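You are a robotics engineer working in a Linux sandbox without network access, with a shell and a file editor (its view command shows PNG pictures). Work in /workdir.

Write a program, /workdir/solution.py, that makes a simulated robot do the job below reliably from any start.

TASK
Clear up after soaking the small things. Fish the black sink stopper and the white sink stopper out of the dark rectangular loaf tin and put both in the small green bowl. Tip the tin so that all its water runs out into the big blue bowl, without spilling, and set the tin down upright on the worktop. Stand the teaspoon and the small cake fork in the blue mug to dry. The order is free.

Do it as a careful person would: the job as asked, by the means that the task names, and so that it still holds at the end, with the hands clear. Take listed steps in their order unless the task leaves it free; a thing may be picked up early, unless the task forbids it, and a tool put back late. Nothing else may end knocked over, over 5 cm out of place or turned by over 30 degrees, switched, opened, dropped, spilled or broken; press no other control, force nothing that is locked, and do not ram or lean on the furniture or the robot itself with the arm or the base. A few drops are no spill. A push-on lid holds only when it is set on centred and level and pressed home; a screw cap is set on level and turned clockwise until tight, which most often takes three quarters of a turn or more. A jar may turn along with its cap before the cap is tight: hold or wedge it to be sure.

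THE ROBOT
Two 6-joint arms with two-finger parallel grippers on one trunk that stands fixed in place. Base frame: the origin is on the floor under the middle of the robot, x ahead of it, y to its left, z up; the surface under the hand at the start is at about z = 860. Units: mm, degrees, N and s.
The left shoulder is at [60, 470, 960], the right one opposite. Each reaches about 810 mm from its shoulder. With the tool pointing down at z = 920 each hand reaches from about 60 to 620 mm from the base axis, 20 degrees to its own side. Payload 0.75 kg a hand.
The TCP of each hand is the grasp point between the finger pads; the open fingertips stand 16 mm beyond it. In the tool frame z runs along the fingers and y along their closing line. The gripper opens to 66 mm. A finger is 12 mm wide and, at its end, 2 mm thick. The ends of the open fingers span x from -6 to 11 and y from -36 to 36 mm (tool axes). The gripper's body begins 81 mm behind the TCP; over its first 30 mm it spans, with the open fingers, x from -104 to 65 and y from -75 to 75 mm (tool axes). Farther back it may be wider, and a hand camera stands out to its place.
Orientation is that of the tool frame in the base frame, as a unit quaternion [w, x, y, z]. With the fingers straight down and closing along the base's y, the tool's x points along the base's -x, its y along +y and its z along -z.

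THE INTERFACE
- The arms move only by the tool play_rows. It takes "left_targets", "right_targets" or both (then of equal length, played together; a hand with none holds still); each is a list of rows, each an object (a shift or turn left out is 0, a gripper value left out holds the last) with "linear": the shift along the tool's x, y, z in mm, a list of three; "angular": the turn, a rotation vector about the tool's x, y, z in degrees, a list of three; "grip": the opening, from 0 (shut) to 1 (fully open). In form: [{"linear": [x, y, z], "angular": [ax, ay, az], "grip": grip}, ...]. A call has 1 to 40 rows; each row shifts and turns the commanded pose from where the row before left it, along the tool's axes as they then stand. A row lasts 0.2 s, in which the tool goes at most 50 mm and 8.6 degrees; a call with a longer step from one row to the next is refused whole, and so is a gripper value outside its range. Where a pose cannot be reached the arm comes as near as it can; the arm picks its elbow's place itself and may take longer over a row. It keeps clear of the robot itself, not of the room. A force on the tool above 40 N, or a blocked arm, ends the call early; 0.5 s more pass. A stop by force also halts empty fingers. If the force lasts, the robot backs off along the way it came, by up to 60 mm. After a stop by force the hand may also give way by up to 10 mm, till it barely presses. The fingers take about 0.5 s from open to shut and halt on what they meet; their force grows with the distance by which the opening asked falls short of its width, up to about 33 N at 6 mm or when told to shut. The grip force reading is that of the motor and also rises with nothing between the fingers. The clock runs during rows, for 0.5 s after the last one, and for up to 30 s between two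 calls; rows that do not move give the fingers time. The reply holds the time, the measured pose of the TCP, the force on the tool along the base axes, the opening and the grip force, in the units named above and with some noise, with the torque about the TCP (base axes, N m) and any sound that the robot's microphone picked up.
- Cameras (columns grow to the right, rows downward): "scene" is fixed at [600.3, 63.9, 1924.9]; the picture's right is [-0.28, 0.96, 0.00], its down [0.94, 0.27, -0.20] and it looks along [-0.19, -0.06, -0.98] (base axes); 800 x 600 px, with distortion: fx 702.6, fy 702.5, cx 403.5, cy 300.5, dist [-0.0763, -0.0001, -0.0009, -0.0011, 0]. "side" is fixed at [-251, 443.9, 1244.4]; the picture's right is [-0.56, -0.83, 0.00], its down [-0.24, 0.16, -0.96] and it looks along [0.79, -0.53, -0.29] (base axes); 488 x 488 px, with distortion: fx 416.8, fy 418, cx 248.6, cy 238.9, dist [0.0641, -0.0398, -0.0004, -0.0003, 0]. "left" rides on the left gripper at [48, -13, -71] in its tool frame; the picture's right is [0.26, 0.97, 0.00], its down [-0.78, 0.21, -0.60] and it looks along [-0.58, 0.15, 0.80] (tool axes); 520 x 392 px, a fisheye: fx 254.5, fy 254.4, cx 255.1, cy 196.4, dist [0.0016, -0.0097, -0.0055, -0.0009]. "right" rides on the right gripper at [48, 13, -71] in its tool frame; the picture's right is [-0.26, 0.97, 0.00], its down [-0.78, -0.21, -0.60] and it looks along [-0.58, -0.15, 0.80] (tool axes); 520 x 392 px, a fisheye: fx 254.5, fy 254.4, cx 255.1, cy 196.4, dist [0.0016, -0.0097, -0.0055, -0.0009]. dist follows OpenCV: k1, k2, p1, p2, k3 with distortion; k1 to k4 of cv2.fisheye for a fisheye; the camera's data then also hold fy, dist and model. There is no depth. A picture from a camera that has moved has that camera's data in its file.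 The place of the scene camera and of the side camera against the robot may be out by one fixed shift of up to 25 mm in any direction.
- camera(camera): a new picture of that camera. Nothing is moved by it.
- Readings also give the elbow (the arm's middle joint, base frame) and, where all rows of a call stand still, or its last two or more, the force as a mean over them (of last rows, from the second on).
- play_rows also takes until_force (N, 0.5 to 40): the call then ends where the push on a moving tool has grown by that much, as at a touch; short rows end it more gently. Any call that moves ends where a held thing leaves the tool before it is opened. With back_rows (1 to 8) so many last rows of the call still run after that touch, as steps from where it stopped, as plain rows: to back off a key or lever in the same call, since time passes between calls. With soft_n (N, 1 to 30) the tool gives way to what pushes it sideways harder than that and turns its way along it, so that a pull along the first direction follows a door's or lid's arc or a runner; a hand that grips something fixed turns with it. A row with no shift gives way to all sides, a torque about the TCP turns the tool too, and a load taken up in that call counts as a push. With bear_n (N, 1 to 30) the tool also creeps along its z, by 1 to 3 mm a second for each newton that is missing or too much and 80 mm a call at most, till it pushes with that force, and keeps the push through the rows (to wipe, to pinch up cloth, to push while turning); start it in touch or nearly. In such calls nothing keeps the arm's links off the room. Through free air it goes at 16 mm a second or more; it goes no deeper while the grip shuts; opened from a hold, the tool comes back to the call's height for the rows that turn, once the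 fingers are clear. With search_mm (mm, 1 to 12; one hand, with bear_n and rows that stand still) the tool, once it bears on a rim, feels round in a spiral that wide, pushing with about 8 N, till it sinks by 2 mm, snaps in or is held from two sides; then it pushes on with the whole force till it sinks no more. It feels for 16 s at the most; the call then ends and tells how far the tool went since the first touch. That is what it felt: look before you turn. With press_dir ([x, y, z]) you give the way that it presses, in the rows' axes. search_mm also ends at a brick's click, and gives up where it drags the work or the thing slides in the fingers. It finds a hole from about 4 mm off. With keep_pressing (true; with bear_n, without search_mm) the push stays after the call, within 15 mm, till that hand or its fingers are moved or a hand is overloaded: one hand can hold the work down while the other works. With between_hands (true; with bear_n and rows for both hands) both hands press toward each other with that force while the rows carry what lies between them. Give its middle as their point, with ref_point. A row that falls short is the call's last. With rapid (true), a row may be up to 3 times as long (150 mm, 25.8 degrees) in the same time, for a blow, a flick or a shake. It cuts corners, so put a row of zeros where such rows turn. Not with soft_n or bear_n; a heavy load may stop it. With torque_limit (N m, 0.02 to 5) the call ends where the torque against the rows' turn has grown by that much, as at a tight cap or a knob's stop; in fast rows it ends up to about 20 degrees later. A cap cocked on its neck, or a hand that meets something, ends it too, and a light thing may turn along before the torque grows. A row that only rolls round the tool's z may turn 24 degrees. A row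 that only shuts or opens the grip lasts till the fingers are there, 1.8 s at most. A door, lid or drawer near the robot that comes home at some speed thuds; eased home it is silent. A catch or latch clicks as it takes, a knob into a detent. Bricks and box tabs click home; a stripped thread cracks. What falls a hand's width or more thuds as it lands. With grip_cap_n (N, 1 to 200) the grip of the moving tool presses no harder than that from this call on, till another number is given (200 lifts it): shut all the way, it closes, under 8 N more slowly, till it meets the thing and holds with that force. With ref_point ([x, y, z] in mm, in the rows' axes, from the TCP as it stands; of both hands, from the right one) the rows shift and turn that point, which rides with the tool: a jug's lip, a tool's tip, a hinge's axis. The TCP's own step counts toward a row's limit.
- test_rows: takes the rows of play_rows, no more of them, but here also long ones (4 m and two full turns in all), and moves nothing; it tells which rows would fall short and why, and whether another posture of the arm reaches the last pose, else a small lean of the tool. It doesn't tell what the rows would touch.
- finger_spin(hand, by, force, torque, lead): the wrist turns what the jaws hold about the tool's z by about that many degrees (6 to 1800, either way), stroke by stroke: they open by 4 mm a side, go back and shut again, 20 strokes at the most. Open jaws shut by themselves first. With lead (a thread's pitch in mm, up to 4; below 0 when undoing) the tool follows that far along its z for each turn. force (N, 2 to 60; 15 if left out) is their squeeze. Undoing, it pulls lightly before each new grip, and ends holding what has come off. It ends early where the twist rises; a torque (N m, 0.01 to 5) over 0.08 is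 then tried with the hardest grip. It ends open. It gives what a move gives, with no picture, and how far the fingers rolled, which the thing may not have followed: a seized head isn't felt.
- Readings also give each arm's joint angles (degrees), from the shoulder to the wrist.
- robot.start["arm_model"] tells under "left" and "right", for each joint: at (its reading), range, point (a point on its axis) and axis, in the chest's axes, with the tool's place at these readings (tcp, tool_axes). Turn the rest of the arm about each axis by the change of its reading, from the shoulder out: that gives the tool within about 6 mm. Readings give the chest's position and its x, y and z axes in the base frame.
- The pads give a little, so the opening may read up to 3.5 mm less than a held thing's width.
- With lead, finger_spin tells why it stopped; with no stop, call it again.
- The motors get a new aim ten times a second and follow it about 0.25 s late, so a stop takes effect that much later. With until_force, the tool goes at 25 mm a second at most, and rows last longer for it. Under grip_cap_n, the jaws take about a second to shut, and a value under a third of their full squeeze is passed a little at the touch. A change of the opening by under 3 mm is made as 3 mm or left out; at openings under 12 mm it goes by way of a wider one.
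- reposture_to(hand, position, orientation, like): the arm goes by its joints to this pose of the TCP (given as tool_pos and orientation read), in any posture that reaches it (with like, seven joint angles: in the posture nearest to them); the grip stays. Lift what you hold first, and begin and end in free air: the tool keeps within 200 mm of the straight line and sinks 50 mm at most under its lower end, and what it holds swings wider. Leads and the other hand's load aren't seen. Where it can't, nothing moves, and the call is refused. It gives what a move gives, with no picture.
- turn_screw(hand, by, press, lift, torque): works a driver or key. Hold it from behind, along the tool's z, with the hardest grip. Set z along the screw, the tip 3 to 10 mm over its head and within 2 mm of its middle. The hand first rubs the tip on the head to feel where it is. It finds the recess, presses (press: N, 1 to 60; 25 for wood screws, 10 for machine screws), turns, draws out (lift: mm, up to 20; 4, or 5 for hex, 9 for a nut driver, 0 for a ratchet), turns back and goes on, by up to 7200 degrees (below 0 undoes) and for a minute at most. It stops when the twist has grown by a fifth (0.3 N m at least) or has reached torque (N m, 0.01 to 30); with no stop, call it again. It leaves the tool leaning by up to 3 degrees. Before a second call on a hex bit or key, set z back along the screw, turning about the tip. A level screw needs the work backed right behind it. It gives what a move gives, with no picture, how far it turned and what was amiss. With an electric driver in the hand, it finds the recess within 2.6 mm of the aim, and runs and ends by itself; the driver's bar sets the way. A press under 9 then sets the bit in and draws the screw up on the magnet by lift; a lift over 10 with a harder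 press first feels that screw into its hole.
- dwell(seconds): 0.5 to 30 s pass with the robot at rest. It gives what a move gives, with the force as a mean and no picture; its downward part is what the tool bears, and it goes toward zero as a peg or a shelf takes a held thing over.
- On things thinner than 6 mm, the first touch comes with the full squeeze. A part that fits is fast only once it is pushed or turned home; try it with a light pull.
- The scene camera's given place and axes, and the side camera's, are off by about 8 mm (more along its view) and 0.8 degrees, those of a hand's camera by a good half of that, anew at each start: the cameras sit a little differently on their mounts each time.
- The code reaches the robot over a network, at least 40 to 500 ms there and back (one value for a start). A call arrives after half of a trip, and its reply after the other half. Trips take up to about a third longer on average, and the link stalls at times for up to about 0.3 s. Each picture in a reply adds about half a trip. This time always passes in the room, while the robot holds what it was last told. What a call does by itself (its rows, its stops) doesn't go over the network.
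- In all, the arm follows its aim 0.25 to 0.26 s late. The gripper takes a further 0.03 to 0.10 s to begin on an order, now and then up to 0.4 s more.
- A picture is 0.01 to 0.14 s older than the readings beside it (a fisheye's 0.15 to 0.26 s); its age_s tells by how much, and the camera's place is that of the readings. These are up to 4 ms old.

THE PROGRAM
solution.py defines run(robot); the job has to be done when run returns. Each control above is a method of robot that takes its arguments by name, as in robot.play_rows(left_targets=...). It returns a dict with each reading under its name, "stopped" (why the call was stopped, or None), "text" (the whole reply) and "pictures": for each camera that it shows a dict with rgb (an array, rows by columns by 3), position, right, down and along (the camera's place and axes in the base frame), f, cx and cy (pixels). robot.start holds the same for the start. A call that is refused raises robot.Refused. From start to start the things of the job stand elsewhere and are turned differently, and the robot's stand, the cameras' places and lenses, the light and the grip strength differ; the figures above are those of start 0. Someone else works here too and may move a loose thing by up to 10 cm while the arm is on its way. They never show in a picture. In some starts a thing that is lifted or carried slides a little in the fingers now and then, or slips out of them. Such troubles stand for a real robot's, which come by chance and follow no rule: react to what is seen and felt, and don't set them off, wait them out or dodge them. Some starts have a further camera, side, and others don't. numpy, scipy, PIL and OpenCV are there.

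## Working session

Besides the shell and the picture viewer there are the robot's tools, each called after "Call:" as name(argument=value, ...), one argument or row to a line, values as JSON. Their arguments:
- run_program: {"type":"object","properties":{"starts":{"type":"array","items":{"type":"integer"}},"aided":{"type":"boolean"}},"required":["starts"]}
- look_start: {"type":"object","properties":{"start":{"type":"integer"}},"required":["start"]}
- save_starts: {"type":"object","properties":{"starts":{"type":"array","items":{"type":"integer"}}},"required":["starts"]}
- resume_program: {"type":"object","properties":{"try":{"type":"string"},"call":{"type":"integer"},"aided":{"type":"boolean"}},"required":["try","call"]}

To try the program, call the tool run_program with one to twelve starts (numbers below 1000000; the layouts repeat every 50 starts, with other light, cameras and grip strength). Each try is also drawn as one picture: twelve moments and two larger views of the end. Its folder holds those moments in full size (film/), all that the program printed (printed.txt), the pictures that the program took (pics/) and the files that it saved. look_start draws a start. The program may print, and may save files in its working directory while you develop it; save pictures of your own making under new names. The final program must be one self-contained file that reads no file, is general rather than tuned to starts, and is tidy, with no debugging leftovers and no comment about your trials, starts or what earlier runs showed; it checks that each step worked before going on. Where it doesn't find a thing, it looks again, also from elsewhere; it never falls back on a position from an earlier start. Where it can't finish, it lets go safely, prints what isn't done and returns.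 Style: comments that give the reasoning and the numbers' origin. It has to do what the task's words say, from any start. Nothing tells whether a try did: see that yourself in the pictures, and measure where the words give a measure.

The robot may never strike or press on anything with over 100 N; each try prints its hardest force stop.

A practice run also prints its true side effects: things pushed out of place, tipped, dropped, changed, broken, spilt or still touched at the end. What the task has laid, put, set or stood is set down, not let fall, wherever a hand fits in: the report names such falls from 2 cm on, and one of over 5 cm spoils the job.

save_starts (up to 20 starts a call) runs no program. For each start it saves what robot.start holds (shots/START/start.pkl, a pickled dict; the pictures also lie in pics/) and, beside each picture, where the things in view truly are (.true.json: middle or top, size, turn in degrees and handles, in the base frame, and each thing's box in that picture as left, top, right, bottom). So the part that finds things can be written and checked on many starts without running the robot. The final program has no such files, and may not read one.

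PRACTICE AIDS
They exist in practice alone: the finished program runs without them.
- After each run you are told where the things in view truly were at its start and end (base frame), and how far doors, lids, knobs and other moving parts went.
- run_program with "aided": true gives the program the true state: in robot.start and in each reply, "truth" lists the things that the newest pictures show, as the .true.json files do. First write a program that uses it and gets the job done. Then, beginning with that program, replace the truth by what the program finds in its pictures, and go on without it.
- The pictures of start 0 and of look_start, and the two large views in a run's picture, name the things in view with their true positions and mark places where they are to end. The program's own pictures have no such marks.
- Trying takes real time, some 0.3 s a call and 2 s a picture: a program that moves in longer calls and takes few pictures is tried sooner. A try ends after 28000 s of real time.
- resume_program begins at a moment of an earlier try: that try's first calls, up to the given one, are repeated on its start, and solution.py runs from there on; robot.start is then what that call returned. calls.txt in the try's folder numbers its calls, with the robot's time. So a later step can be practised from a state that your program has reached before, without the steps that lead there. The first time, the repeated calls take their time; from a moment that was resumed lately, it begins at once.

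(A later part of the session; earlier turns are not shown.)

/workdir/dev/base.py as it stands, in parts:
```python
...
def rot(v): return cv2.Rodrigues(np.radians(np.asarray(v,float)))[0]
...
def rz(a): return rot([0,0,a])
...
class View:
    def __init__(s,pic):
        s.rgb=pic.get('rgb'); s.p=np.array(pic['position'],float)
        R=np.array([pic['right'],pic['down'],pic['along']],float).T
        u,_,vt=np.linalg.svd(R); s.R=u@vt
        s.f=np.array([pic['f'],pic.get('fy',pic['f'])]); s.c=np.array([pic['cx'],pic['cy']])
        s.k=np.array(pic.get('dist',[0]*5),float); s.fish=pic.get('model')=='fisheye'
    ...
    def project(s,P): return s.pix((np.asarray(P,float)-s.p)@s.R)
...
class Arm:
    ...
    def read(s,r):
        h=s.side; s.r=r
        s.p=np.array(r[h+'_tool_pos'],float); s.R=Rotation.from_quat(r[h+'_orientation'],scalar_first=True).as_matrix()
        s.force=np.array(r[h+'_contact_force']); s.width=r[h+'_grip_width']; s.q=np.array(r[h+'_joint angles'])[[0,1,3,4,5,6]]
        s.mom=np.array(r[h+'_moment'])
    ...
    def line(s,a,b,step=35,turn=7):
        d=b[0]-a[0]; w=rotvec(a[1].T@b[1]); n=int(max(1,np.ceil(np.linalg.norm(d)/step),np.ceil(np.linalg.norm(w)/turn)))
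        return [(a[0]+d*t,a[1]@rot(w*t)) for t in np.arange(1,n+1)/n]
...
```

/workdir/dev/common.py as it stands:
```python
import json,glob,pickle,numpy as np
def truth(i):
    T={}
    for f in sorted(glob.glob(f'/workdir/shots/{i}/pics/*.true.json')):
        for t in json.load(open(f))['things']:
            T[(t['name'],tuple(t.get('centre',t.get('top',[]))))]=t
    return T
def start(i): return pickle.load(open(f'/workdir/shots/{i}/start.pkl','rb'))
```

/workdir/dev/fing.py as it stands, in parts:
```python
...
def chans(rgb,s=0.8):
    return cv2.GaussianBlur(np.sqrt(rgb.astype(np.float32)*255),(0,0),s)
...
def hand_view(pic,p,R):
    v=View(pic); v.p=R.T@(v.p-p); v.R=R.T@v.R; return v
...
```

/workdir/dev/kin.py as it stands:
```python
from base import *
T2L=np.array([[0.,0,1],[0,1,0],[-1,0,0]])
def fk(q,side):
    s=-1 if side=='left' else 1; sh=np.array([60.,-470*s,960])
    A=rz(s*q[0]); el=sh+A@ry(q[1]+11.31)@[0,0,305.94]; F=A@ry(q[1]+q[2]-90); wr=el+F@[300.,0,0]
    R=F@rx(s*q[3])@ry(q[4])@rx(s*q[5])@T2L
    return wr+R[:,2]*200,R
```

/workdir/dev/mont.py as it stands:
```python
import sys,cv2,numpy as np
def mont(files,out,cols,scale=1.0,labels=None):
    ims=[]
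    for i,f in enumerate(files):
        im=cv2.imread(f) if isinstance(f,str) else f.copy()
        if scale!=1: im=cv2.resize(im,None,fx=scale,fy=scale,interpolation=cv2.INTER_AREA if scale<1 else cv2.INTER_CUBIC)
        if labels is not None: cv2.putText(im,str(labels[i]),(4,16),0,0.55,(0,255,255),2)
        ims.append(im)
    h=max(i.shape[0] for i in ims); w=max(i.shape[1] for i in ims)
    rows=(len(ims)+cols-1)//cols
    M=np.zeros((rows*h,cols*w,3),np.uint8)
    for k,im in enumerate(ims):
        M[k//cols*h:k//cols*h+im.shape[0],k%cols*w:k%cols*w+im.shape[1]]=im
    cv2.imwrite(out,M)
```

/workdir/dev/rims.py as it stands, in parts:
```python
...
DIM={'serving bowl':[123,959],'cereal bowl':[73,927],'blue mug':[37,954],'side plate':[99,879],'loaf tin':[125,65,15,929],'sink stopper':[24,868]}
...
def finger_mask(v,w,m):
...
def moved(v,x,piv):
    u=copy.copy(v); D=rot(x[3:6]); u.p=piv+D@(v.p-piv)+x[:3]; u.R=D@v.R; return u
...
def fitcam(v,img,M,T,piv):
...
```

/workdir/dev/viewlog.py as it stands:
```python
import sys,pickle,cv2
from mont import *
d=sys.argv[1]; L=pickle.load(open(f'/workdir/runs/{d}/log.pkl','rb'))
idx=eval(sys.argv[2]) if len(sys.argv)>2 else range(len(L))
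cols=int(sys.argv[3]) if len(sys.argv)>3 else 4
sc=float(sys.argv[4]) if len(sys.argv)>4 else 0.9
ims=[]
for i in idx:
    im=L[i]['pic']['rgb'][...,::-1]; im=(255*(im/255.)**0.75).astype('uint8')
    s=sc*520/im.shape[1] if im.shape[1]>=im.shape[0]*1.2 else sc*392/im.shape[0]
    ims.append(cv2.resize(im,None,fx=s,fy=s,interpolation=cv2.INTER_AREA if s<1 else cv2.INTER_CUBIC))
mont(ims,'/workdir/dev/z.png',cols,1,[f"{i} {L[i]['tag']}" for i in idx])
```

View /workdir/start0/pics/000_scene.png

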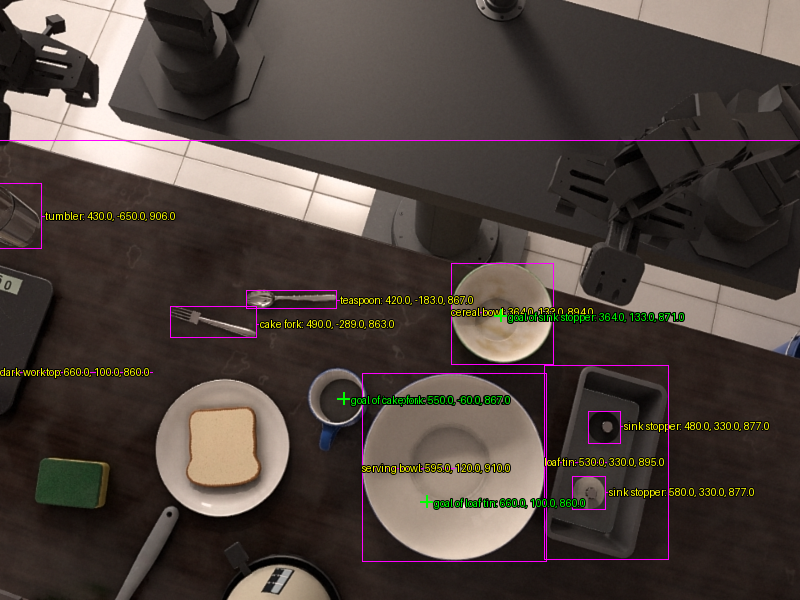

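View /workdir/start0/pics/000_side.png

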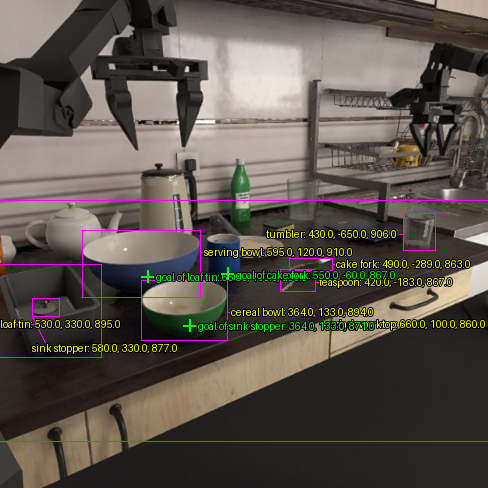

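```bash
cd /workdir/dev; python -c "
from common import *
for i in range(40):
    T=truth(i); g=lambda n:[t for k,t in T.items() if k[0]==n]
    def c(n):
        t=g(n); return np.array(t[0].get('centre',t[0].get('top'))[:2]) if t else np.array([np.nan]*2)
    L=np.array([60,470]);R=np.array([60,-470]); d=lambda a,b:'%.0f'%np.linalg.norm(a-b)
    sp=g('teaspoon')
    print(i,'tin',c('loaf tin'),d(c('loaf tin'),L),'big',c('serving bowl'),d(c('serving bowl'),L),'small',c('cereal bowl'),d(c('cereal bowl'),L),'mug',c('blue mug'),d(c('blue mug'),R),'fork',c('cake fork'),d(c('cake fork'),R),'spoon',c('teaspoon'),d(c('teaspoon'),R),sp[0]['yaw'] if sp else None)
" | sed 's/\.\]/]/g; s/\. / /g'
```

```text
0 tin [530 330] 490 big [595 120] 639 small [364 133] 454 mug [550 -60] 639 fork [ 490 -289] 467 spoon [ 420 -183] 460 -72.0
1 tin [530 330] 490 big [595 120] 639 small [360 137] 448 mug [550 -60] 639 fork [ 490 -289] 467 spoon [ 385 -170] 442 161.0
2 tin [530 280] 507 big [595  70] 668 small [360  89] 485 mug [ 550 -110] 608 fork [ 490 -339] 450 spoon [ 390 -276] 383 128.0
3 tin [530 330] 490 big [595 120] 639 small [363  14] 547 mug [550 -60] 639 fork [ 490 -289] 467 spoon [ 366 -102] 479 -2.0
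4 tin [480 180] 510 big [545 -30] 697 small [313  -1] 535 mug [ 500 -210] 511 fork [ 440 -439] 381 spoon [ 328 -270] 334 118.0
5 tin [580 280] 554 big [645  70] 709 small [450  70] 559 mug [ 553 -124] 602 fork [ 540 -339] 498 spoon [ 445 -141] 506 -82.0
6 tin [530 380] 479 big [595 170] 613 small [400 170] 453 mug [410 -14] 575 fork [ 490 -239] 488 spoon [ 393 -160] 455 158.0
7 tin [530 380] 479 big [595 170] 613 small [379 118] 475 mug [494 -30] 618 fork [ 490 -239] 488 spoon [ 402 -164] 459 43.0
8 tin [530 330] 490 big [595 120] 639 small [400 120] 488 mug [550 -60] 639 fork [ 490 -289] 467 spoon [ 392 -119] 483 -141.0
9 tin [480 380] 430 big [545 170] 570 small [317 198] 374 mug [500 -10] 637 fork [ 440 -239] 445 spoon [378  36] 598 98.0
10 tin [530 330] 490 big [595 120] 639 small [370  65] 510 mug [550 -60] 639 fork [ 490 -289] 467 spoon [ 425 -101] 519 123.0
11 tin [530 280] 507 big [595  70] 668 small [367 -17] 576 mug [ 550 -110] 608 fork [ 490 -339] 450 spoon [ 385 -184] 433 46.0
12 tin [530 330] 490 big [595 120] 639 small [364 107] 473 mug [550 -60] 639 fork [ 490 -289] 467 spoon [465 -91] 555 -77.0
13 tin [530 380] 479 big [595 170] 613 small [355 191] 406 mug [550 -10] 672 fork [ 490 -239] 488 spoon [411 -75] 528 30.0
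14 tin [580 280] 554 big [645  70] 709 small [450  70] 559 mug [ 600 -110] 649 fork [ 540 -339] 498 spoon [ 409 -182] 452 107.0
15 tin [530 380] 479 big [595 170] 613 small [356 133] 449 mug [550 -10] 672 fork [ 490 -239] 488 spoon [403 -25] 562 38.0
16 tin [530 330] 490 big [595 120] 639 small [359  89] 484 mug [550 -60] 639 fork [ 490 -289] 467 spoon [ 391 -117] 484 32.0
17 tin [480 330] 443 big [545 120] 598 small [300  73] 464 mug [500 -60] 601 fork [ 440 -289] 421 spoon [ 345 -158] 423 157.0
18 tin [480 330] 443 big [545 120] 598 small [312 120] 431 mug [500 -60] 601 fork [ 440 -289] 421 spoon [ 327 -124] 437 -112.0
19 tin [530 330] 490 big [595 120] 639 small [367 107] 475 mug [550 -60] 639 fork [ 490 -289] 467 spoon [ 405 -171] 457 -80.0
20 tin [530 330] 490 big [595 120] 639 small [360 134] 450 mug [ 452 -108] 534 fork [ 490 -289] 467 spoon [ 417 -246] 421 -76.0
21 tin [530 280] 507 big [595  70] 668 small [359  27] 534 mug [ 550 -110] 608 fork [ 490 -339] 450 spoon [ 372 -212] 405 153.0
22 tin [580 380] 528 big [645 170] 657 small [450 170] 492 mug [600 -10] 709 fork [ 540 -239] 533 spoon [458 -52] 577 174.0
23 tin [480 180] 510 big [545 -30] 697 small [321 -82] 611 mug [ 500 -210] 511 fork [ 440 -439] 381 spoon [ 352 -406] 299 -38.0
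24 tin [530 330] 490 big [595 120] 639 small [359  89] 484 mug [nan nan] nan fork [ 490 -289] 467 spoon [ 376 -213] 407 -142.0
25 tin [480 330] 443 big [530 114] 590 small [309 -11] 542 mug [500 -60] 601 fork [ 440 -289] 421 spoon [ 337 -177] 403 -61.0
26 tin [480 330] 443 big [552 127] 600 small [318 138] 420 mug [500 -60] 601 fork [ 440 -289] 421 spoon [ 375 -263] 377 -98.0
27 tin [530 330] 490 big [595 120] 639 small [371  88] 493 mug [638 -58] 710 fork [ 490 -289] 467 spoon [ 419 -155] 478 -177.0
28 tin [530 330] 490 big [595 120] 639 small [366  93] 486 mug [550 -60] 639 fork [ 490 -289] 467 spoon [ 349 -183] 407 -53.0
29 tin [480 380] 430 big [545 170] 570 small [314 199] 371 mug [417 -22] 573 fork [ 440 -239] 445 spoon [ 440 -100] 530 0.0
30 tin [580 380] 528 big [645 170] 657 small [429 128] 503 mug [600 -10] 709 fork [ 540 -239] 533 spoon [477 -42] 598 30.0
31 tin [530 330] 490 big [595 120] 639 small [366 129] 458 mug [550 -60] 639 fork [ 490 -289] 467 spoon [411 -82] 523 -105.0
32 tin [530 330] 490 big [595 120] 639 small [373 165] 437 mug [550 -60] 639 fork [ 490 -289] 467 spoon [ 445 -167] 490 21.0
33 tin [530 280] 507 big [595  70] 668 small [384 120] 477 mug [ 448 -169] 491 fork [ 490 -339] 450 spoon [ 419 -317] 390 -108.0
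34 tin [480 380] 430 big [545 170] 570 small [304 206] 359 mug [500 -10] 637 fork [ 440 -239] 445 spoon [380 -70] 512 -56.0
35 tin [530 330] 490 big [595 120] 639 small [377 143] 455 mug [550 -60] 639 fork [ 490 -289] 467 spoon [ 376 -158] 444 9.0
36 tin [580 380] 528 big [645 170] 657 small [417 162] 472 mug [600 -10] 709 fork [ 540 -239] 533 spoon [ 421 -157] 478 -156.0
37 tin [580 280] 554 big [645  70] 709 small [409 -19] 601 mug [ 600 -110] 649 fork [ 540 -339] 498 spoon [ 415 -238] 424 146.0
38 tin [530 330] 490 big [595 120] 639 small [350  72] 492 mug [550 -60] 639 fork [ 490 -289] 467 spoon [ 394 -123] 482 -30.0
39 tin [530 330] 490 big [595 120] 639 small [366  97] 482 mug [550 -60] 639 fork [ 490 -289] 467 spoon [ 458 -124] 527 -97.0
```

```bash
cd /workdir/dev; python viewlog.py 005_start3 "[9,10,11,21,22,23,24,25]" 3 1.0
```

```text
(no output)
```

View /workdir/dev/z.png

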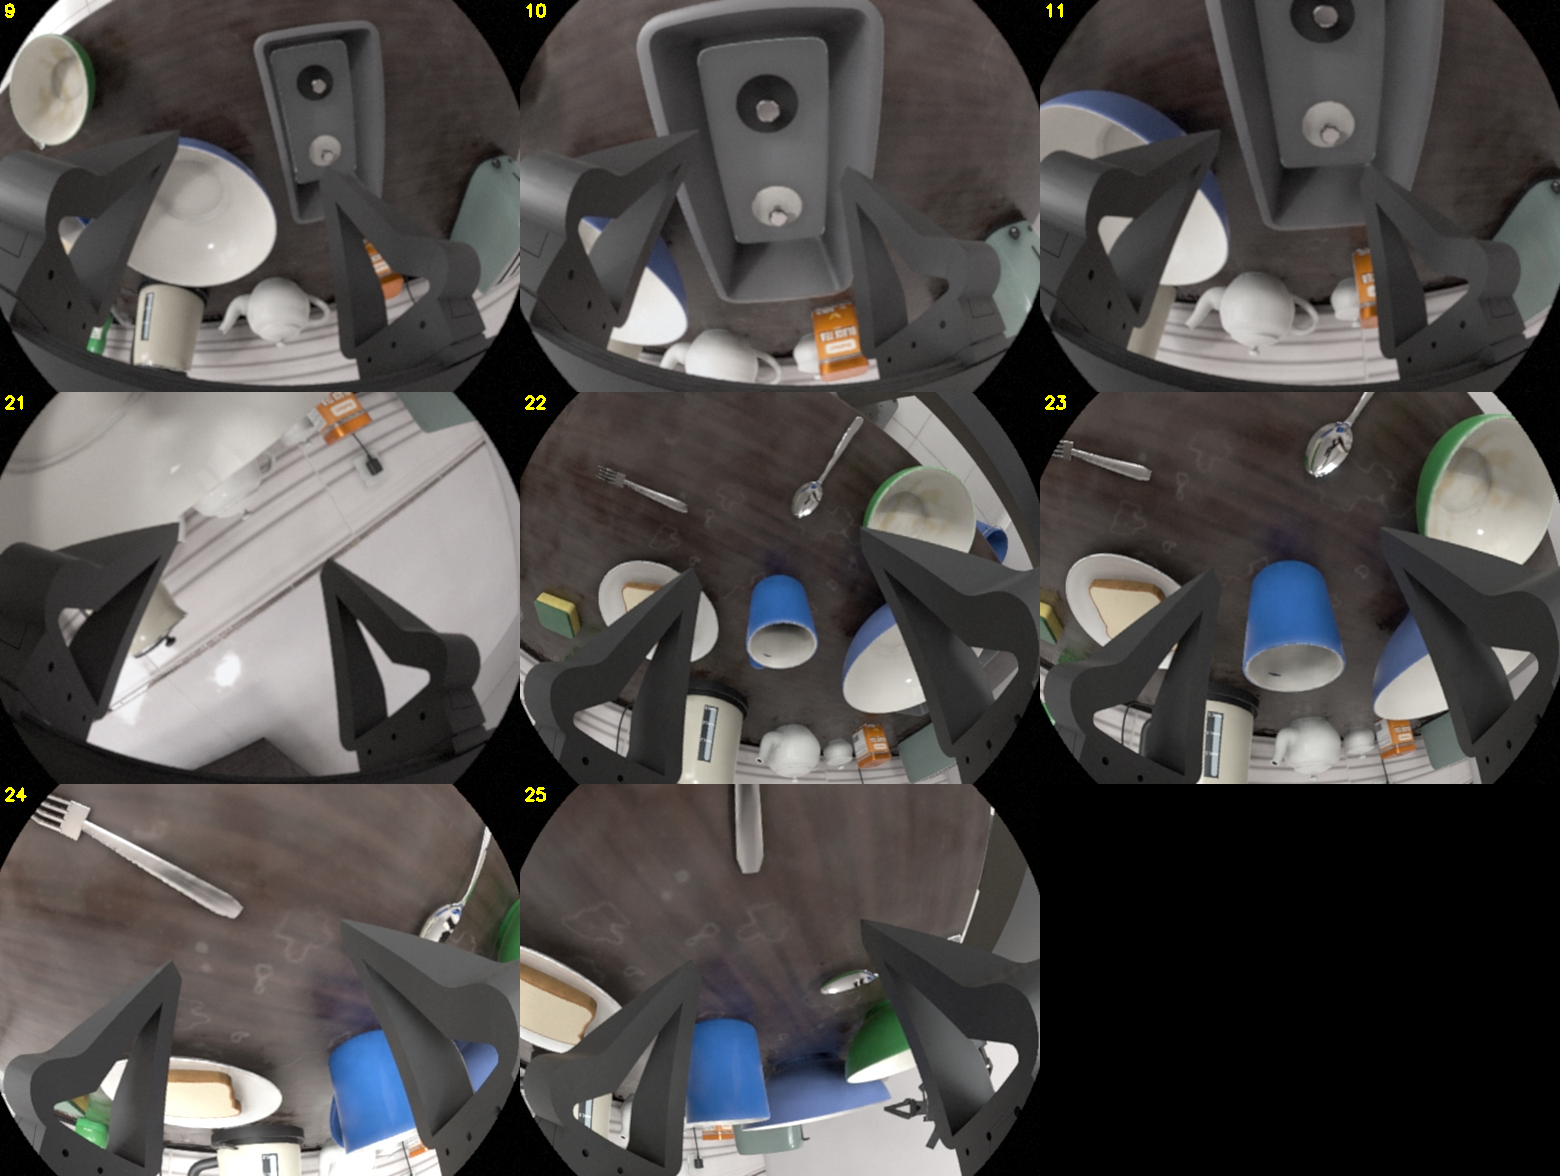

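```bash
cd /workdir/dev; cat > cut.py <<'E'
from rims import *
import fing3
m,X=pickle.load(open('fing3.pkl','rb')); ims=[]
runs=['004_start0','004_start1','005_start2','005_start3','005_start8','005_start10']
for j,run in enumerate(runs):
    L=pickle.load(open(f'/workdir/runs/{run}/log.pkl','rb'))
    TT={(t['name'],tuple(t.get('centre',t.get('top',[])))):t for e in L for t in e['truth']}
    T=[t for t in TT.values() if t['name'] in DIM]
    for i,e in enumerate(L):
        if e['cam']!='right' or j<2 or i not in (22,23): continue
        a=e['arms'][e['cam']]; v=hand_view(e['pic'],a['p'],a['R']); xx=X[2*j+1]
        v.p=v.p+xx[:3]; v.R=rot(xx[3:])@v.R; M=finger_mask(v,a['w'],m)
        v.p=a['p']+a['R']@v.p; v.R=a['R']@v.R; img=chans(v.rgb)
        x,sd,O,rms=fitcam(v,img,M,[t for t in e['truth'] if t['name'] in DIM],a['p']); u=moved(v,x,a['p'])
        for t in e['truth']:
            if t['name'] in('teaspoon','cake fork'):
                yaw=t['yaw']-(90 if t['name']=='cake fork' else 0)
                s=4; gx,gy=np.meshgrid(np.arange(-85*s,85*s)/s,np.arange(-25*s,25*s)/s)
                P=np.stack([gx,gy,0*gx],-1)@rz(yaw).T+[*t['centre'][:2],866 if t['name']=='teaspoon' else 864]
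                uv=u.project(P).astype(np.float32); im=cv2.remap(img,uv[...,0],uv[...,1],cv2.INTER_CUBIC).clip(0,255).astype(np.uint8)[...,::-1].copy()
                for k in range(-80,81,10): cv2.line(im,((k+85)*s,0),((k+85)*s,12 if k else 30),(0,255,0))
                for k in range(-20,21,5): cv2.line(im,(0,(k+25)*s),(12 if k else 30,(k+25)*s),(0,255,0))
                ims.append(im)
print(len(ims)); mont(ims[:14],'z.png',2,1)
E
python cut.py
```

```text
16
```

View /workdir/dev/z.png

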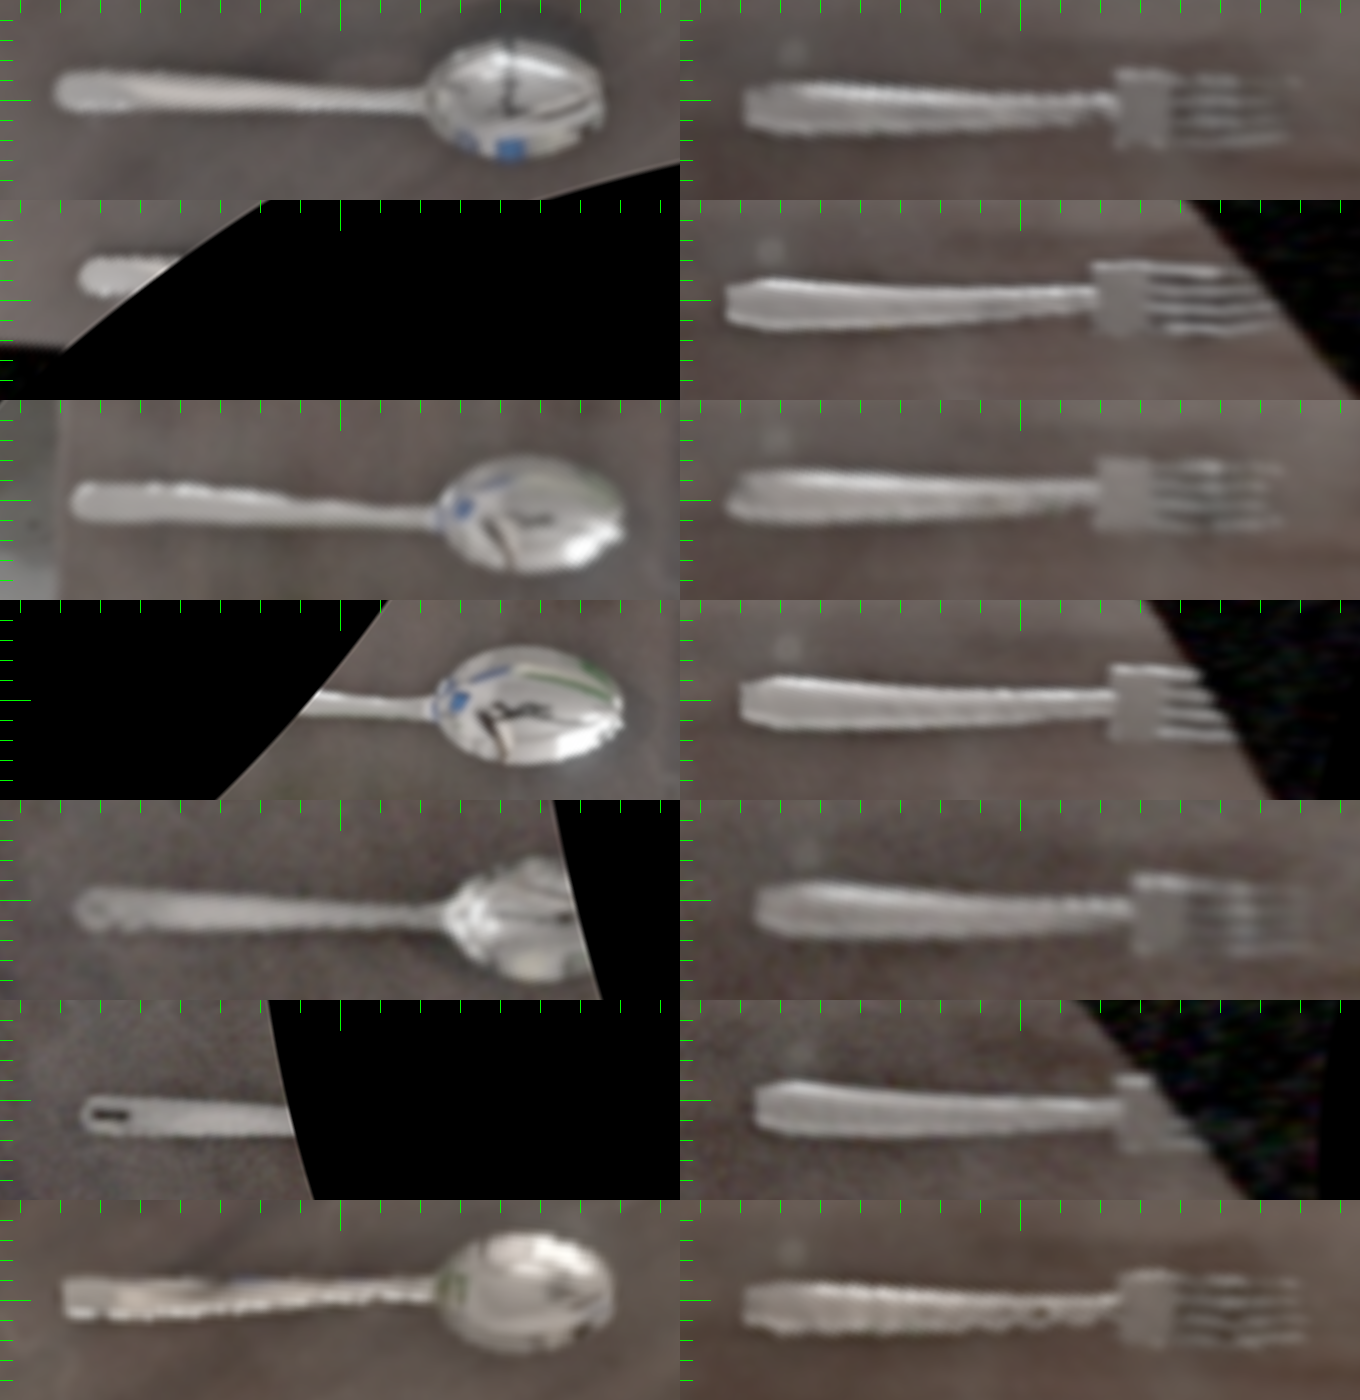

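```bash
mkdir -p /workdir/src; cd /workdir/src
cat > p1_geometry.py <<'E'
import itertools

import cv2
import numpy as np
from scipy.spatial.transform import Rotation

# ---------------------------------------------------------------------------------------------
# Poses: 4 x 4 matrices in mm and degrees. All helpers also take stacks of them.
# ---------------------------------------------------------------------------------------------


def shift(x=0.0, y=0.0, z=0.0):
    v = np.stack(np.broadcast_arrays(x, y, z), -1)
    pose = np.tile(np.eye(4), v.shape[:-1] + (1, 1))
    pose[..., :3, 3] = v
    return pose


def turn(x=0.0, y=0.0, z=0.0):
    """The rotation with this rotation vector."""
    v = np.stack(np.broadcast_arrays(x, y, z), -1)
    pose = np.tile(np.eye(4), v.shape[:-1] + (1, 1))
    pose[..., :3, :3] = Rotation.from_rotvec(v.reshape(-1, 3), degrees=True).as_matrix().reshape(
        v.shape[:-1] + (3, 3))
    return pose


def inverse(pose):
    return np.linalg.inv(pose)


def origin(pose):
    return pose[..., :3, 3]


def moved_to(pose, point):
    """The same orientation at another place."""
    return shift(*np.moveaxis(point - origin(pose), -1, 0)) @ pose


def apply(pose, points):
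    return points @ np.swapaxes(pose[..., :3, :3], -1, -2) + pose[..., None, :3, 3]


def rotation_vector(pose):
    return Rotation.from_matrix(pose[..., :3, :3]).as_rotvec(degrees=True)


def nudged(pose, change):
    """Shifted by change[:3] and turned about its own origin by change[3:], in the outer axes."""
    return moved_to(turn(*change[3:]) @ pose, origin(pose) + change[:3])


def difference(pose, other):
    """The change for which nudged(other, change) is pose."""
    return np.r_[origin(pose) - origin(other), rotation_vector(pose @ inverse(other))]


def length(v):
    return np.linalg.norm(v, axis=-1)


def unit(v):
    return v / (length(v)[..., None] + 1e-12)


def bearing(v):
    return np.degrees(np.arctan2(v[..., 1], v[..., 0]))


def wrapped(angle):
    return (angle + 180.0) % 360.0 - 180.0


def pointing(heading, lean=0.0, roll=0.0):
    """Tool down, its fingers swung by lean toward heading. At roll 0 the camera looks that way."""
    return turn(z=heading) @ turn(y=180.0 - lean) @ turn(z=roll)


# ---------------------------------------------------------------------------------------------
# The arms' kinematics, in closed form from the figures in robot.start["arm_model"].
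# ---------------------------------------------------------------------------------------------

SHOULDER = {"left": np.array([60.0, 470.0, 960.0]), "right": np.array([60.0, -470.0, 960.0])}
MIRROR = {"left": -1.0, "right": 1.0}
UPPER_ARM, FOREARM, HAND = 305.94, 300.0, 200.0
UPPER_ARM_CRANK = 11.31
# The joints' ranges, but for the wrist's pitch: it stays positive, as the wrist is singular at 0.
JOINT_LOW = np.array([-175.0, -104.0, 2.0, -175.0, 0.0, -175.0])
JOINT_HIGH = np.array([175.0, 70.0, 178.0, 175.0, 126.0, 175.0])


def links(side, q):
    """Elbow, wrist and tool pose at these joint angles."""
    q, s = np.moveaxis(q, -1, 0), MIRROR[side]
    elbow = (shift(*SHOULDER[side]) @ turn(z=s * q[0]) @ turn(y=q[1] + UPPER_ARM_CRANK)
             @ shift(z=UPPER_ARM))
    wrist = elbow @ turn(y=q[2] - 90.0 - UPPER_ARM_CRANK) @ shift(x=FOREARM)
    tool = wrist @ turn(x=s * q[3]) @ turn(y=q[4] + 90.0) @ turn(z=s * q[5]) @ shift(z=HAND)
    return elbow, wrist, tool


def forward(side, q):
    return links(side, q)[2]


def joints_for(side, tool):
    """Joint angles (elbow up) for a tool pose, and the reach in mm that the arm has to spare."""
    s = MIRROR[side]
    wrist = origin(tool) - HAND * tool[..., :3, 2] - SHOULDER[side]
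    span = length(wrist)
    d = np.clip(span, 50.0, UPPER_ARM + FOREARM - 1e-6)
    rise = np.degrees(np.arcsin(wrist[..., 2] / span))
    upper = np.degrees(np.arccos((UPPER_ARM**2 + d**2 - FOREARM**2) / (2 * UPPER_ARM * d)))
    slope = np.degrees(np.arccos((FOREARM**2 + d**2 - UPPER_ARM**2) / (2 * FOREARM * d))) - rise
    pitch = 90.0 - rise - upper - UPPER_ARM_CRANK
    w = turn(y=-slope) @ turn(z=-bearing(wrist)) @ tool
    q = [s * bearing(wrist), pitch, slope + 90.0 - pitch,
         s * np.degrees(np.arctan2(w[..., 1, 2], -w[..., 2, 2])),
         np.degrees(np.arccos(np.clip(w[..., 0, 2], -1, 1))),
         s * np.degrees(np.arctan2(w[..., 0, 1], -w[..., 0, 0]))]
    return np.stack(q, -1), UPPER_ARM + FOREARM - span


E
cat > /workdir/dev/t1.py <<'E'
exec(open('/workdir/src/p1_geometry.py').read())
import kin
rng=np.random.default_rng(0)
for side in('left','right'):
    q=rng.uniform([-60,-30,30,-150,10,-170],[60,50,120,150,120,170],(5,6))
    T=forward(side,q)
    for a,t in zip(q,T):
        p,R=kin.fk(a,side); print(np.abs(p-origin(t)).max().round(5),np.abs(R-t[:3,:3]).max().round(6),end=' | ')
    print(np.abs(joints_for(side,T)[0]-q).max())
from base import tool
print(np.abs(pointing(20,30,40)[:3,:3]-tool(20,30,40)).max())
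E
cd ../dev; python t1.py
```

```text
0.0 0.0 | 0.0 0.0 | 0.0 0.0 | 0.0 0.0 | 0.0 0.0 | 2.842170943040401e-14
0.0 0.0 | 0.0 0.0 | 0.0 0.0 | 0.0 0.0 | 0.0 0.0 | 7.105427357601002e-14
1.1102230246251565e-16
```

```bash
cd /workdir/src
cat > p2_shapes.py <<'E'
# ---------------------------------------------------------------------------------------------
# The things: their sizes as measured, and the edges by which they are recognised.
# ---------------------------------------------------------------------------------------------

WORKTOP = 860.0
TIN_HALF = np.array([125.0, 65.0])  # over the flange
TIN_TOP, TIN_FLOOR = 930.0, 864.0
KNOB_TOP = 890.0
SMALL_BOWL_FLOOR = 871.0
MUG_FLOOR = 867.0
CUTLERY_HALF = 70.0
STOPPERS = ("black stopper", "white stopper")
CUTLERY = ("fork", "spoon")
# Radius and top of the round vessels. The plate is only a landmark and an obstacle.
ROUND = {"big bowl": (124.0, 959.6), "small bowl": (74.0, 927.4), "mug": (38.6, 954.7),
         "plate": (100.2, 879.8)}


def edge(corners, spacing):
    """Points and tangents along a line whose left side, seen from above, is the brighter one."""
    corners = np.asarray(corners, float)
    run = np.r_[0.0, np.cumsum(length(np.diff(corners, axis=0)))]
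    at = (np.arange(round(run[-1] / spacing)) + 0.5) * run[-1] / round(run[-1] / spacing)
    points = [np.stack([np.interp(at + d, run, c) for c in corners.T], -1) for d in (-0.5, 0.5)]
    return np.stack([(points[0] + points[1]) / 2, unit(points[1] - points[0])], 1)


def arc(radius, z, first=0.0, last=360.0, centre=(0.0, 0.0)):
    a = np.radians(np.linspace(first, last, 91))
    return np.c_[centre[0] + radius * np.cos(a), centre[1] + radius * np.sin(a), z + 0 * a]


def tin_flange():
    x, y = TIN_HALF - 17.6  # the corners' radius
    corners = [arc(17.6, 928.5, 90 * k, 90 * k + 90, c)
               for k, c in enumerate([(x, y), (-x, y), (-x, -y), (x, -y)])]
    return np.concatenate(corners + [corners[0][:1]])


def mirrored(profile):
    """The closed outline of a piece of cutlery from (x, half width, z), head toward +x."""
    profile = np.array(profile, float)
    return np.concatenate([profile * [1, -1, 1], profile[::-1], profile[:1] * [1, -1, 1]])


SPOON_PROFILE = [(-70, 2.5, 864), (-66, 5, 865), (-45, 5, 868), (0, 3, 870), (22, 2.6, 869),
                 (26, 7, 868), (33, 12, 868), (46, 14.5, 868), (59, 12, 868), (67, 7, 868),
                 (70, 2, 868)]
FORK_PROFILE = [(-69, 3.5, 863), (-58, 6, 863), (-30, 5.2, 863), (22, 2.6, 863), (23, 10, 863),
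                (37, 10, 863), (60, 8.5, 864), (69, 8, 865)]
OUTLINE = {name: edge(arc(radius, top), 5 + radius / 25) for name, (radius, top) in ROUND.items()}
OUTLINE.update({
    "tin": edge(tin_flange(), 8),
    "black stopper": np.r_[edge(arc(23.8, 870)[::-1], 5), edge(arc(7.5, KNOB_TOP - 1), 5)],
    "white stopper": edge(arc(23.8, 870), 5),
    "spoon": edge(mirrored(SPOON_PROFILE), 4),
    "fork": edge(mirrored(FORK_PROFILE), 4),
})
# The turn after which a thing looks the same again.
PERIOD = {"tin": 180, "spoon": 360, "fork": 360}

# One finger's silhouette as the hand camera sees it: tool x, y beyond the pad, tool z.
FINGER_OUTLINE = np.array([
    (14.97, 16.7, -20), (12.61, 11.43, -8), (10.11, 6.61, 4), (7.87, 0.4, 16.54),
    (-1.87, 0, 15.46), (-6.17, 1.17, 4), (-11.17, 2.54, -10), (-16.69, 4.08, -25),
    (-22.67, 5.69, -42)])
# All that a finger may cover in its camera's picture, in the same terms.
FINGER_COVER = np.array([
    (10, -1, 19), (-4, -1, 18), (-28, 4, -52), (-28, 4, -70), (-20, 40, -70), (36, 40, -66),
    (30, 24, -45), (17, 17, -20), (10, -1, 19)], float)


def both_fingers(outline, opening):
    """The line on the finger at +y and, run through backwards, on the one at -y."""
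    line = outline + [0, opening / 2, 0]
    return line, line[::-1] * [1, -1, 1]


E
cat > p3_vision.py <<'E'
# ---------------------------------------------------------------------------------------------
# Pictures
# ---------------------------------------------------------------------------------------------


def sample(image, pixels):
    pixels = pixels.astype(np.float32)
    return cv2.remap(image, pixels[..., 0], pixels[..., 1], cv2.INTER_LINEAR)


def edge_directions(image, faint):
    """The gradient as a unit vector, fading out below the slope `faint`: blind to brightness."""
    slope = np.dstack([cv2.Sobel(image, -1, 1, 0), cv2.Sobel(image, -1, 0, 1)]) / 8
    return slope / np.sqrt((slope**2).sum(-1, keepdims=True) + faint**2)


class Picture:
    """One picture with its lens; `clear` marks the pixels that show the room."""

    def __init__(self, data):
        self.rgb = data["rgb"].astype(np.float32)
        axes = np.array([data["right"], data["down"], data["along"]]).T
        self.given = shift(*data["position"])
        self.given[:3, :3] = Rotation.from_matrix(axes).as_matrix()
        self.focal = np.array([data["f"], data.get("fy", data["f"])])
        self.centre = np.array([data["cx"], data["cy"]])
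        self.dist = np.array(data.get("dist", [0.0] * 5))
        self.fisheye = data.get("model") == "fisheye"
        # Whiteness parts white rims from blue and green walls. Its root evens out the grain.
        white = (self.rgb.mean(-1) + self.rgb.min(-1)) / 2
        self.tone = cv2.GaussianBlur(np.sqrt(255 * white), (0, 0), 0.8)
        self.clear = np.zeros(white.shape, np.float32)
        self.clear[3:-3, 3:-3] = 1
        if self.fisheye:  # the lens's image circle ends just beyond one focal length
            rows, columns = np.indices(white.shape)
            self.clear *= np.hypot(columns - self.centre[0], rows - self.centre[1]) < self.focal[0]

    def project(self, camera, points):
        x, y, z = np.moveaxis(apply(inverse(camera), points), -1, 0)
        k = self.dist
        if self.fisheye:
            r = np.hypot(x, y) + 1e-9
            t = np.minimum(np.arctan2(r, z), 1.45)
            gain = t * np.polyval([*k[3::-1], 1], t * t) / r
            return np.stack([x * gain, y * gain], -1) * self.focal + self.centre
        x, y = x / np.maximum(z, 1), y / np.maximum(z, 1)
        r2 = np.minimum(x * x + y * y, 2.0)
        gain = np.polyval([k[4], k[1], k[0], 1], r2)
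        return np.stack([x * gain + 2 * k[2] * x * y + k[3] * (r2 + 2 * x * x),
                         y * gain + k[2] * (r2 + 2 * y * y) + 2 * k[3] * x * y],
                        -1) * self.focal + self.centre

    def hide(self, pixels):
        """Take this polygon, and 4 pixels around it, as covered by the robot."""
        polygon = [np.round(pixels).astype(np.int32)]
        cv2.fillPoly(self.clear, polygon, 0)
        cv2.polylines(self.clear, polygon, True, 0, 8)

    def shows(self, pixels):
        return sample(self.clear, pixels[None])[0] > 0.99

    def edges(self, pixels, toward_bright, reach):
        """Offset and strength (0 to 1) of the best rising edge within `reach` of each pixel."""
        at = np.arange(-reach - 1.5, reach + 1.6, 0.5)
        tones = sample(self.tone, pixels[:, None] + toward_bright[:, None] * at[:, None])
        slope, at = (tones[:, 4:] - tones[:, :-4]) / 2, at[2:-2]
        peak = (slope[:, 1:-1] >= slope[:, :-2]) & (slope[:, 1:-1] > slope[:, 2:])
        best = np.argmax(slope[:, 1:-1] * peak * np.exp(-0.5 * (at[1:-1] / reach)**2), 1)
        i = np.arange(len(best))
        before, top, after = slope[i, best], slope[i, best + 1], slope[i, best + 2]
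        offset = at[best + 1] + 0.25 * (before - after) / np.minimum(before - 2 * top + after, -1e-6)
        valid = peak[i, best] & self.shows(pixels)
        # Grain makes slopes of about 1 tone a pixel; from 4 on an edge counts in full.
        return np.where(valid, offset, 0), valid * np.clip((top - 0.8) / 3.2, 0, 1)

    def search(self, camera, name, low, high):
        """The best matches (score, x, y, yaw) of a thing's outline between these corners.

        The picture is laid flat on the outline's plane. The score is the mean agreement of
        the edge directions, 1 at the most; what is covered counts against it from a third on.
        """
        cell = 2.0
        points, tangents = OUTLINE[name][:, 0], OUTLINE[name][:, 1]
        level = np.median(points[:, 2])
        half = int(length(points[:, :2]).max() / cell) + 4
        xs, ys = (np.arange(a - half * cell, b + half * cell, cell) for a, b in zip(low, high))
        pixels = self.project(camera, np.stack(np.broadcast_arrays(xs, ys[:, None], level), -1))
        clear = (sample(self.clear, pixels) > 0.99).astype(np.float32)
        flat = cv2.GaussianBlur(sample(self.tone, pixels), (0, 0), 0.8)
        field = edge_directions(flat, 2.0) * clear[..., None]
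        eye = origin(camera)
        best = np.full((2, len(ys) - 2 * half, len(xs) - 2 * half), -1.0)
        for yaw in np.arange(0, PERIOD.get(name, 1), 4.0):
            # Points above the plane are drawn where the camera sees them on it.
            spots = apply(turn(z=yaw), points)[:, :2]
            spots += ((np.add(low, high) / 2 - eye[:2]) * (points[:, 2:] - level) / (eye[2] - level))
            column, row = np.clip(np.round(spots / cell).astype(int) + half, 0, 2 * half).T
            stencil = np.zeros((2 * half + 1, 2 * half + 1, 3), np.float32)
            normals = apply(turn(z=yaw + 90), tangents) + [0, 0, 1]
            np.add.at(stencil, (row, column), normals / len(points))
            match = cv2.matchTemplate(field, np.ascontiguousarray(stencil[..., :2]), cv2.TM_CCORR)
            share = cv2.matchTemplate(clear, np.ascontiguousarray(stencil[..., 2]), cv2.TM_CCORR)
            score = match / np.maximum(share, 0.67)
            best = np.where(score > best[0], [score, np.full_like(score, yaw)], best)
        rows, columns = np.nonzero((best[0] == cv2.dilate(best[0], np.ones((15, 15)))) & (best[0] > 0.3))
        found = np.c_[best[0, rows, columns], xs[columns + half], ys[rows + half], best[1, rows, columns]]
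        return found[np.argsort(-found[:, 0])][:6]


E
cat > /workdir/dev/lib.py <<'E'
import glob,sys
src=''.join(open(f).read() for f in sorted(glob.glob('/workdir/src/p[0-9]*.py')))
exec(compile(src,'src','exec'))
open('/workdir/dev/all_src.py','w').write(src)
from common import truth as _truth,start
from mont import mont
import pickle
np.set_printoptions(precision=1, suppress=True, linewidth=200)
def tdict(things):
    T={}; st=sorted([t for t in things if t['name']=='sink stopper'],key=lambda t:t['centre'][0])
    for t in things:
        n={'serving bowl':'big bowl','cereal bowl':'small bowl','blue mug':'mug','loaf tin':'tin','teaspoon':'spoon','cake fork':'fork','side plate':'plate'}.get(t['name'])
        if n: T[n]=np.r_[t.get('centre',t.get('top'))[:2],t['yaw']-90*(n=='fork') if n in PERIOD else 0]
    if len(st)==2:
        for n,t in zip(STOPPERS,st): T[n]=np.r_[t['centre'][:2],0]
    return T
def truth(i): return tdict(_truth(i).values())
E
cat > /workdir/dev/t2.py <<'E'
from lib import *
import time
for i in range(int(sys.argv[1]),int(sys.argv[2])):
    T=truth(i); pic=Picture(start(i)['pictures']['scene']); out=[]; t0=time.time()
    for n in OUTLINE:
        f=pic.search(pic.given,n,(220,-600),(760,560))
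        if n not in T: out.append(n[:5]+' ? '+str((f[:2,0]*100).astype(int))); continue
        ok=length(f[:,1:3]-T[n][:2])<45
        if n in PERIOD: ok&=abs((f[:,3]-T[n][2]+PERIOD[n]/2)%PERIOD[n]-PERIOD[n]/2)<12
        a=f[ok,0].max(initial=0); b=f[~ok,0].max(initial=0)
        out.append('%s %2d/%2d%s'%(n[:3],a*100,b*100,'!' if b>a else ' '))
    print('%2d'%i,' '.join(out),'%.1f'%(time.time()-t0))
E
cd ../dev; python t2.py 0 40
```

```text
 0 big 99/34  sma 89/41  mug 99/68  plate ? [99 36] tin 98/70  bla 95/66  whi 98/68  spo 96/82  for 94/89  3.4
 1 big 98/40  sma 79/44  mug 98/65  plate ? [99 35] tin 89/74  bla 96/59  whi 97/62  spo 96/87  for 93/87  3.4
 2 big 99/36  sma 99/46  mug 98/58  plate ? [99 51] tin 88/64  bla 96/58  whi 97/66  spo 97/84  for 92/88  3.4
 3 big 99/31  sma 99/42  mug 96/64  plate ? [99 40] tin 96/66  bla 96/59  whi 97/78  spo 97/87  for 93/87  3.3
 4 big 99/40  sma 95/48  mug 98/59  pla 99/35  tin 98/63  bla 97/53  whi 98/70  spo 96/76  for 91/82  3.4
 5 big 83/35  sma 97/56  mug 95/76  plate ? [99 45] tin 97/79  bla 97/68  whi 97/77  spo 95/90  for 94/84  3.2
 6 big 87/43  sma 98/51  mug 99/62  plate ? [99 42] tin 98/59  bla 95/54  whi 97/66  spo 96/84  for 93/90  3.2
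 7 big 99/30  sma 69/42  mug 94/78  plate ? [73 41] tin 87/54  bla 94/56  whi 97/67  spo 97/82  for 87/90! 3.2
 8 big 99/34  sma 99/42  mug 98/64  plate ? [99 48] tin 92/55  bla 97/57  whi 95/77  spo 97/83  for 88/91! 3.1
 9 big 98/32  sma 63/43  mug 95/59  plate ? [99 40] tin 67/58  bla 94/59  whi 94/71  spo 96/83  for 88/88  3.1
10 big 99/32  sma 99/44  mug 98/61  plate ? [99 37] tin 98/59  bla 96/55  whi 97/67  spo 94/91  for 92/82  3.1
11 big 99/35  sma 99/55  mug 98/69  plate ? [99 38] tin 98/71  bla 96/71  whi 97/70  spo 97/87  for 90/91! 3.1
12 big 99/31  sma 99/41  mug 98/68  plate ? [99 34] tin 98/68  bla 96/61  whi 96/63  spo 96/90  for 93/89  3.1
13 big 99/34  sma 94/55  mug 97/70  plate ? [99 48] tin 98/66  bla 96/60  whi 97/65  spo 97/87  for 88/92! 3.1
14 big 87/35  sma 99/48  mug 97/62  plate ? [99 41] tin 97/84  bla 96/58  whi 98/67  spo 97/81  for 91/88  3.2
15 big 99/38  sma 98/39  mug 97/65  plate ? [99 36] tin 98/61  bla 94/54  whi 98/71  spo 97/87  for 93/89  3.1
16 big 99/31  sma 76/44  mug 97/72  plate ? [99 41] tin 96/58  bla 97/54  whi 98/60  spo 98/88  for 94/94  3.1
17 big 99/37  sma 98/44  mug 95/65  plate ? [99 49] tin 86/53  bla 97/62  whi 97/62  spo 96/85  for 94/91  3.1
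18 big 99/30  sma 62/48  mug 89/58  plate ? [99 36] tin 88/56  bla 97/61  whi 95/75  spo 97/86  for 92/90  3.1
19 big 99/34  sma 99/44  mug 98/62  plate ? [99 35] tin 98/70  bla 96/60  whi 97/65  spo 97/86  for 93/86  3.1
20 big 99/38  sma 93/44  mug 98/63  plate ? [99 42] tin 98/69  bla 97/62  whi 98/64  spo 97/86  for 95/89  3.2
21 big 99/32  sma 69/39  mug 99/73  plate ? [99 47] tin 97/59  bla 96/57  whi 98/65  spo 96/89  for 93/85  3.2
22 big 88/45  sma 96/61  mug 99/71  plate ? [99 38] tin 97/77  bla 95/55  whi 97/73  spo 96/86  for 93/90  3.2
23 big 99/44  sma 99/43  mug 95/58  pla 99/40  tin 98/64  bla 97/61  whi 97/64  spo 95/87  for 91/86  3.3
24 big 99/31  sma 99/44  mug ? [96 56] plate ? [99 54] tin 61/55  bla 97/68  whi 95/78  spo 97/82  for 88/89! 3.2
25 big 99/33  sma 99/44  mug 99/67  plate ? [99 38] tin 94/63  bla 95/54  whi 98/64  spo 95/84  for  0/93! 3.2
26 big 99/43  sma 60/46  mug 99/78  plate ? [99 37] tin 81/58  bla 96/59  whi 97/76  spo 96/81  for 91/87  3.3
27 big 99/32  sma 99/46  mug 73/60  plate ? [99 38] tin 97/66  bla 96/64  whi 97/64  spo 83/83! for 92/78  3.4
28 big 99/34  sma 70/47  mug 97/60  plate ? [99 37] tin 80/67  bla 97/56  whi 96/61  spo 96/85  for 89/90! 4.0
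29 big 99/37  sma 95/39  mug 99/65  plate ? [99 41] tin 76/53  bla 96/61  whi 97/65  spo 97/80  for 91/92! 3.6
30 big 99/39  sma 99/50  mug 98/56  plate ? [99 40] tin 98/93  bla 96/65  whi 97/66  spo 96/74  for 89/87  3.4
31 big 99/36  sma 72/51  mug 97/69  plate ? [99 40] tin 98/71  bla 95/59  whi 98/60  spo 97/83  for 94/88  3.9
32 big 97/39  sma 96/44  mug 81/63  plate ? [99 37] tin 89/69  bla 96/64  whi 97/63  spo 97/86  for 91/88  3.9
33 big 99/31  sma 99/42  mug 94/70  plate ? [99 41] tin 98/60  bla 97/56  whi 97/77  spo 97/83  for 92/86  3.9
34 big 99/42  sma 77/40  mug 93/80  plate ? [99 42] tin 97/63  bla 94/57  whi 97/60  spo 96/80  for 90/88  4.0
35 big 98/33  sma 98/47  mug 93/76  plate ? [99 36] tin 93/74  bla 94/53  whi 97/73  spo 95/85  for 93/85  3.9
36 big 99/39  sma 99/53  mug 94/61  plate ? [99 36] tin 97/60  bla 95/60  whi 97/71  spo 97/85  for 91/88  4.0
37 big 99/32  sma 88/46  mug 97/78  plate ? [99 41] tin 97/77  bla 97/62  whi 97/64  spo 96/87  for 93/82  3.9
38 big 99/31  sma 99/39  mug 98/58  plate ? [99 39] tin 98/66  bla 97/59  whi 97/69  spo 97/89  for 93/92  4.0
39 big 99/35  sma 99/41  mug 98/68  plate ? [99 38] tin 98/68  bla 95/57  whi 97/60  spo 97/93  for 95/87  3.8
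```

```bash
cd /workdir/dev; cat > t3.py <<'E'
from lib import *
ims=[]
for i in eval(sys.argv[1]):
    T=truth(i); pic=Picture(start(i)['pictures']['scene'])
    gx,gy=np.meshgrid(np.arange(-480,120,1.),np.arange(280,680,1.))
    im=sample(np.sqrt(pic.rgb*255),pic.project(pic.given,np.stack([gy,gx,0*gx+865],-1))).astype(np.uint8)[...,::-1].copy(); ims.append(im)
    for n in CUTLERY:
        f=pic.search(pic.given,n,(220,-600),(760,560)); f[:,0]*=100; print(i,n,T[n],f[:3].round().tolist())
mont(ims,'z.png',2,1,eval(sys.argv[1]))
E
python t3.py "[25,27,13,8]"
```

```text
25 fork [ 440. -289.  -90.] [[93.0, 398.0, -272.0, 272.0], [89.0, 296.0, -164.0, 300.0], [86.0, 400.0, 306.0, 180.0]]
25 spoon [ 337. -177.  -61.] [[96.0, 296.0, -162.0, 300.0], [85.0, 400.0, -270.0, 272.0], [81.0, 406.0, 306.0, 180.0]]
27 fork [ 490. -289.  -90.] [[93.0, 480.0, -270.0, 272.0], [78.0, 516.0, 288.0, 0.0], [76.0, 400.0, 358.0, 272.0]]
27 spoon [ 419. -155. -177.] [[84.0, 480.0, -268.0, 272.0], [83.0, 412.0, -138.0, 184.0], [74.0, 516.0, 288.0, 4.0]]
13 fork [ 490. -239.  -90.] [[93.0, 408.0, -80.0, 28.0], [89.0, 484.0, -244.0, 272.0], [80.0, 402.0, 390.0, 272.0]]
13 spoon [411. -75.  30.] [[97.0, 406.0, -80.0, 28.0], [87.0, 484.0, -238.0, 272.0], [78.0, 498.0, -600.0, 272.0]]
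8 fork [ 490. -289.  -90.] [[91.0, 380.0, -132.0, 220.0], [88.0, 474.0, -300.0, 272.0], [86.0, 482.0, 278.0, 180.0]]
8 spoon [ 392. -119. -141.] [[98.0, 380.0, -132.0, 220.0], [84.0, 478.0, 276.0, 180.0], [82.0, 500.0, 276.0, 180.0]]
```

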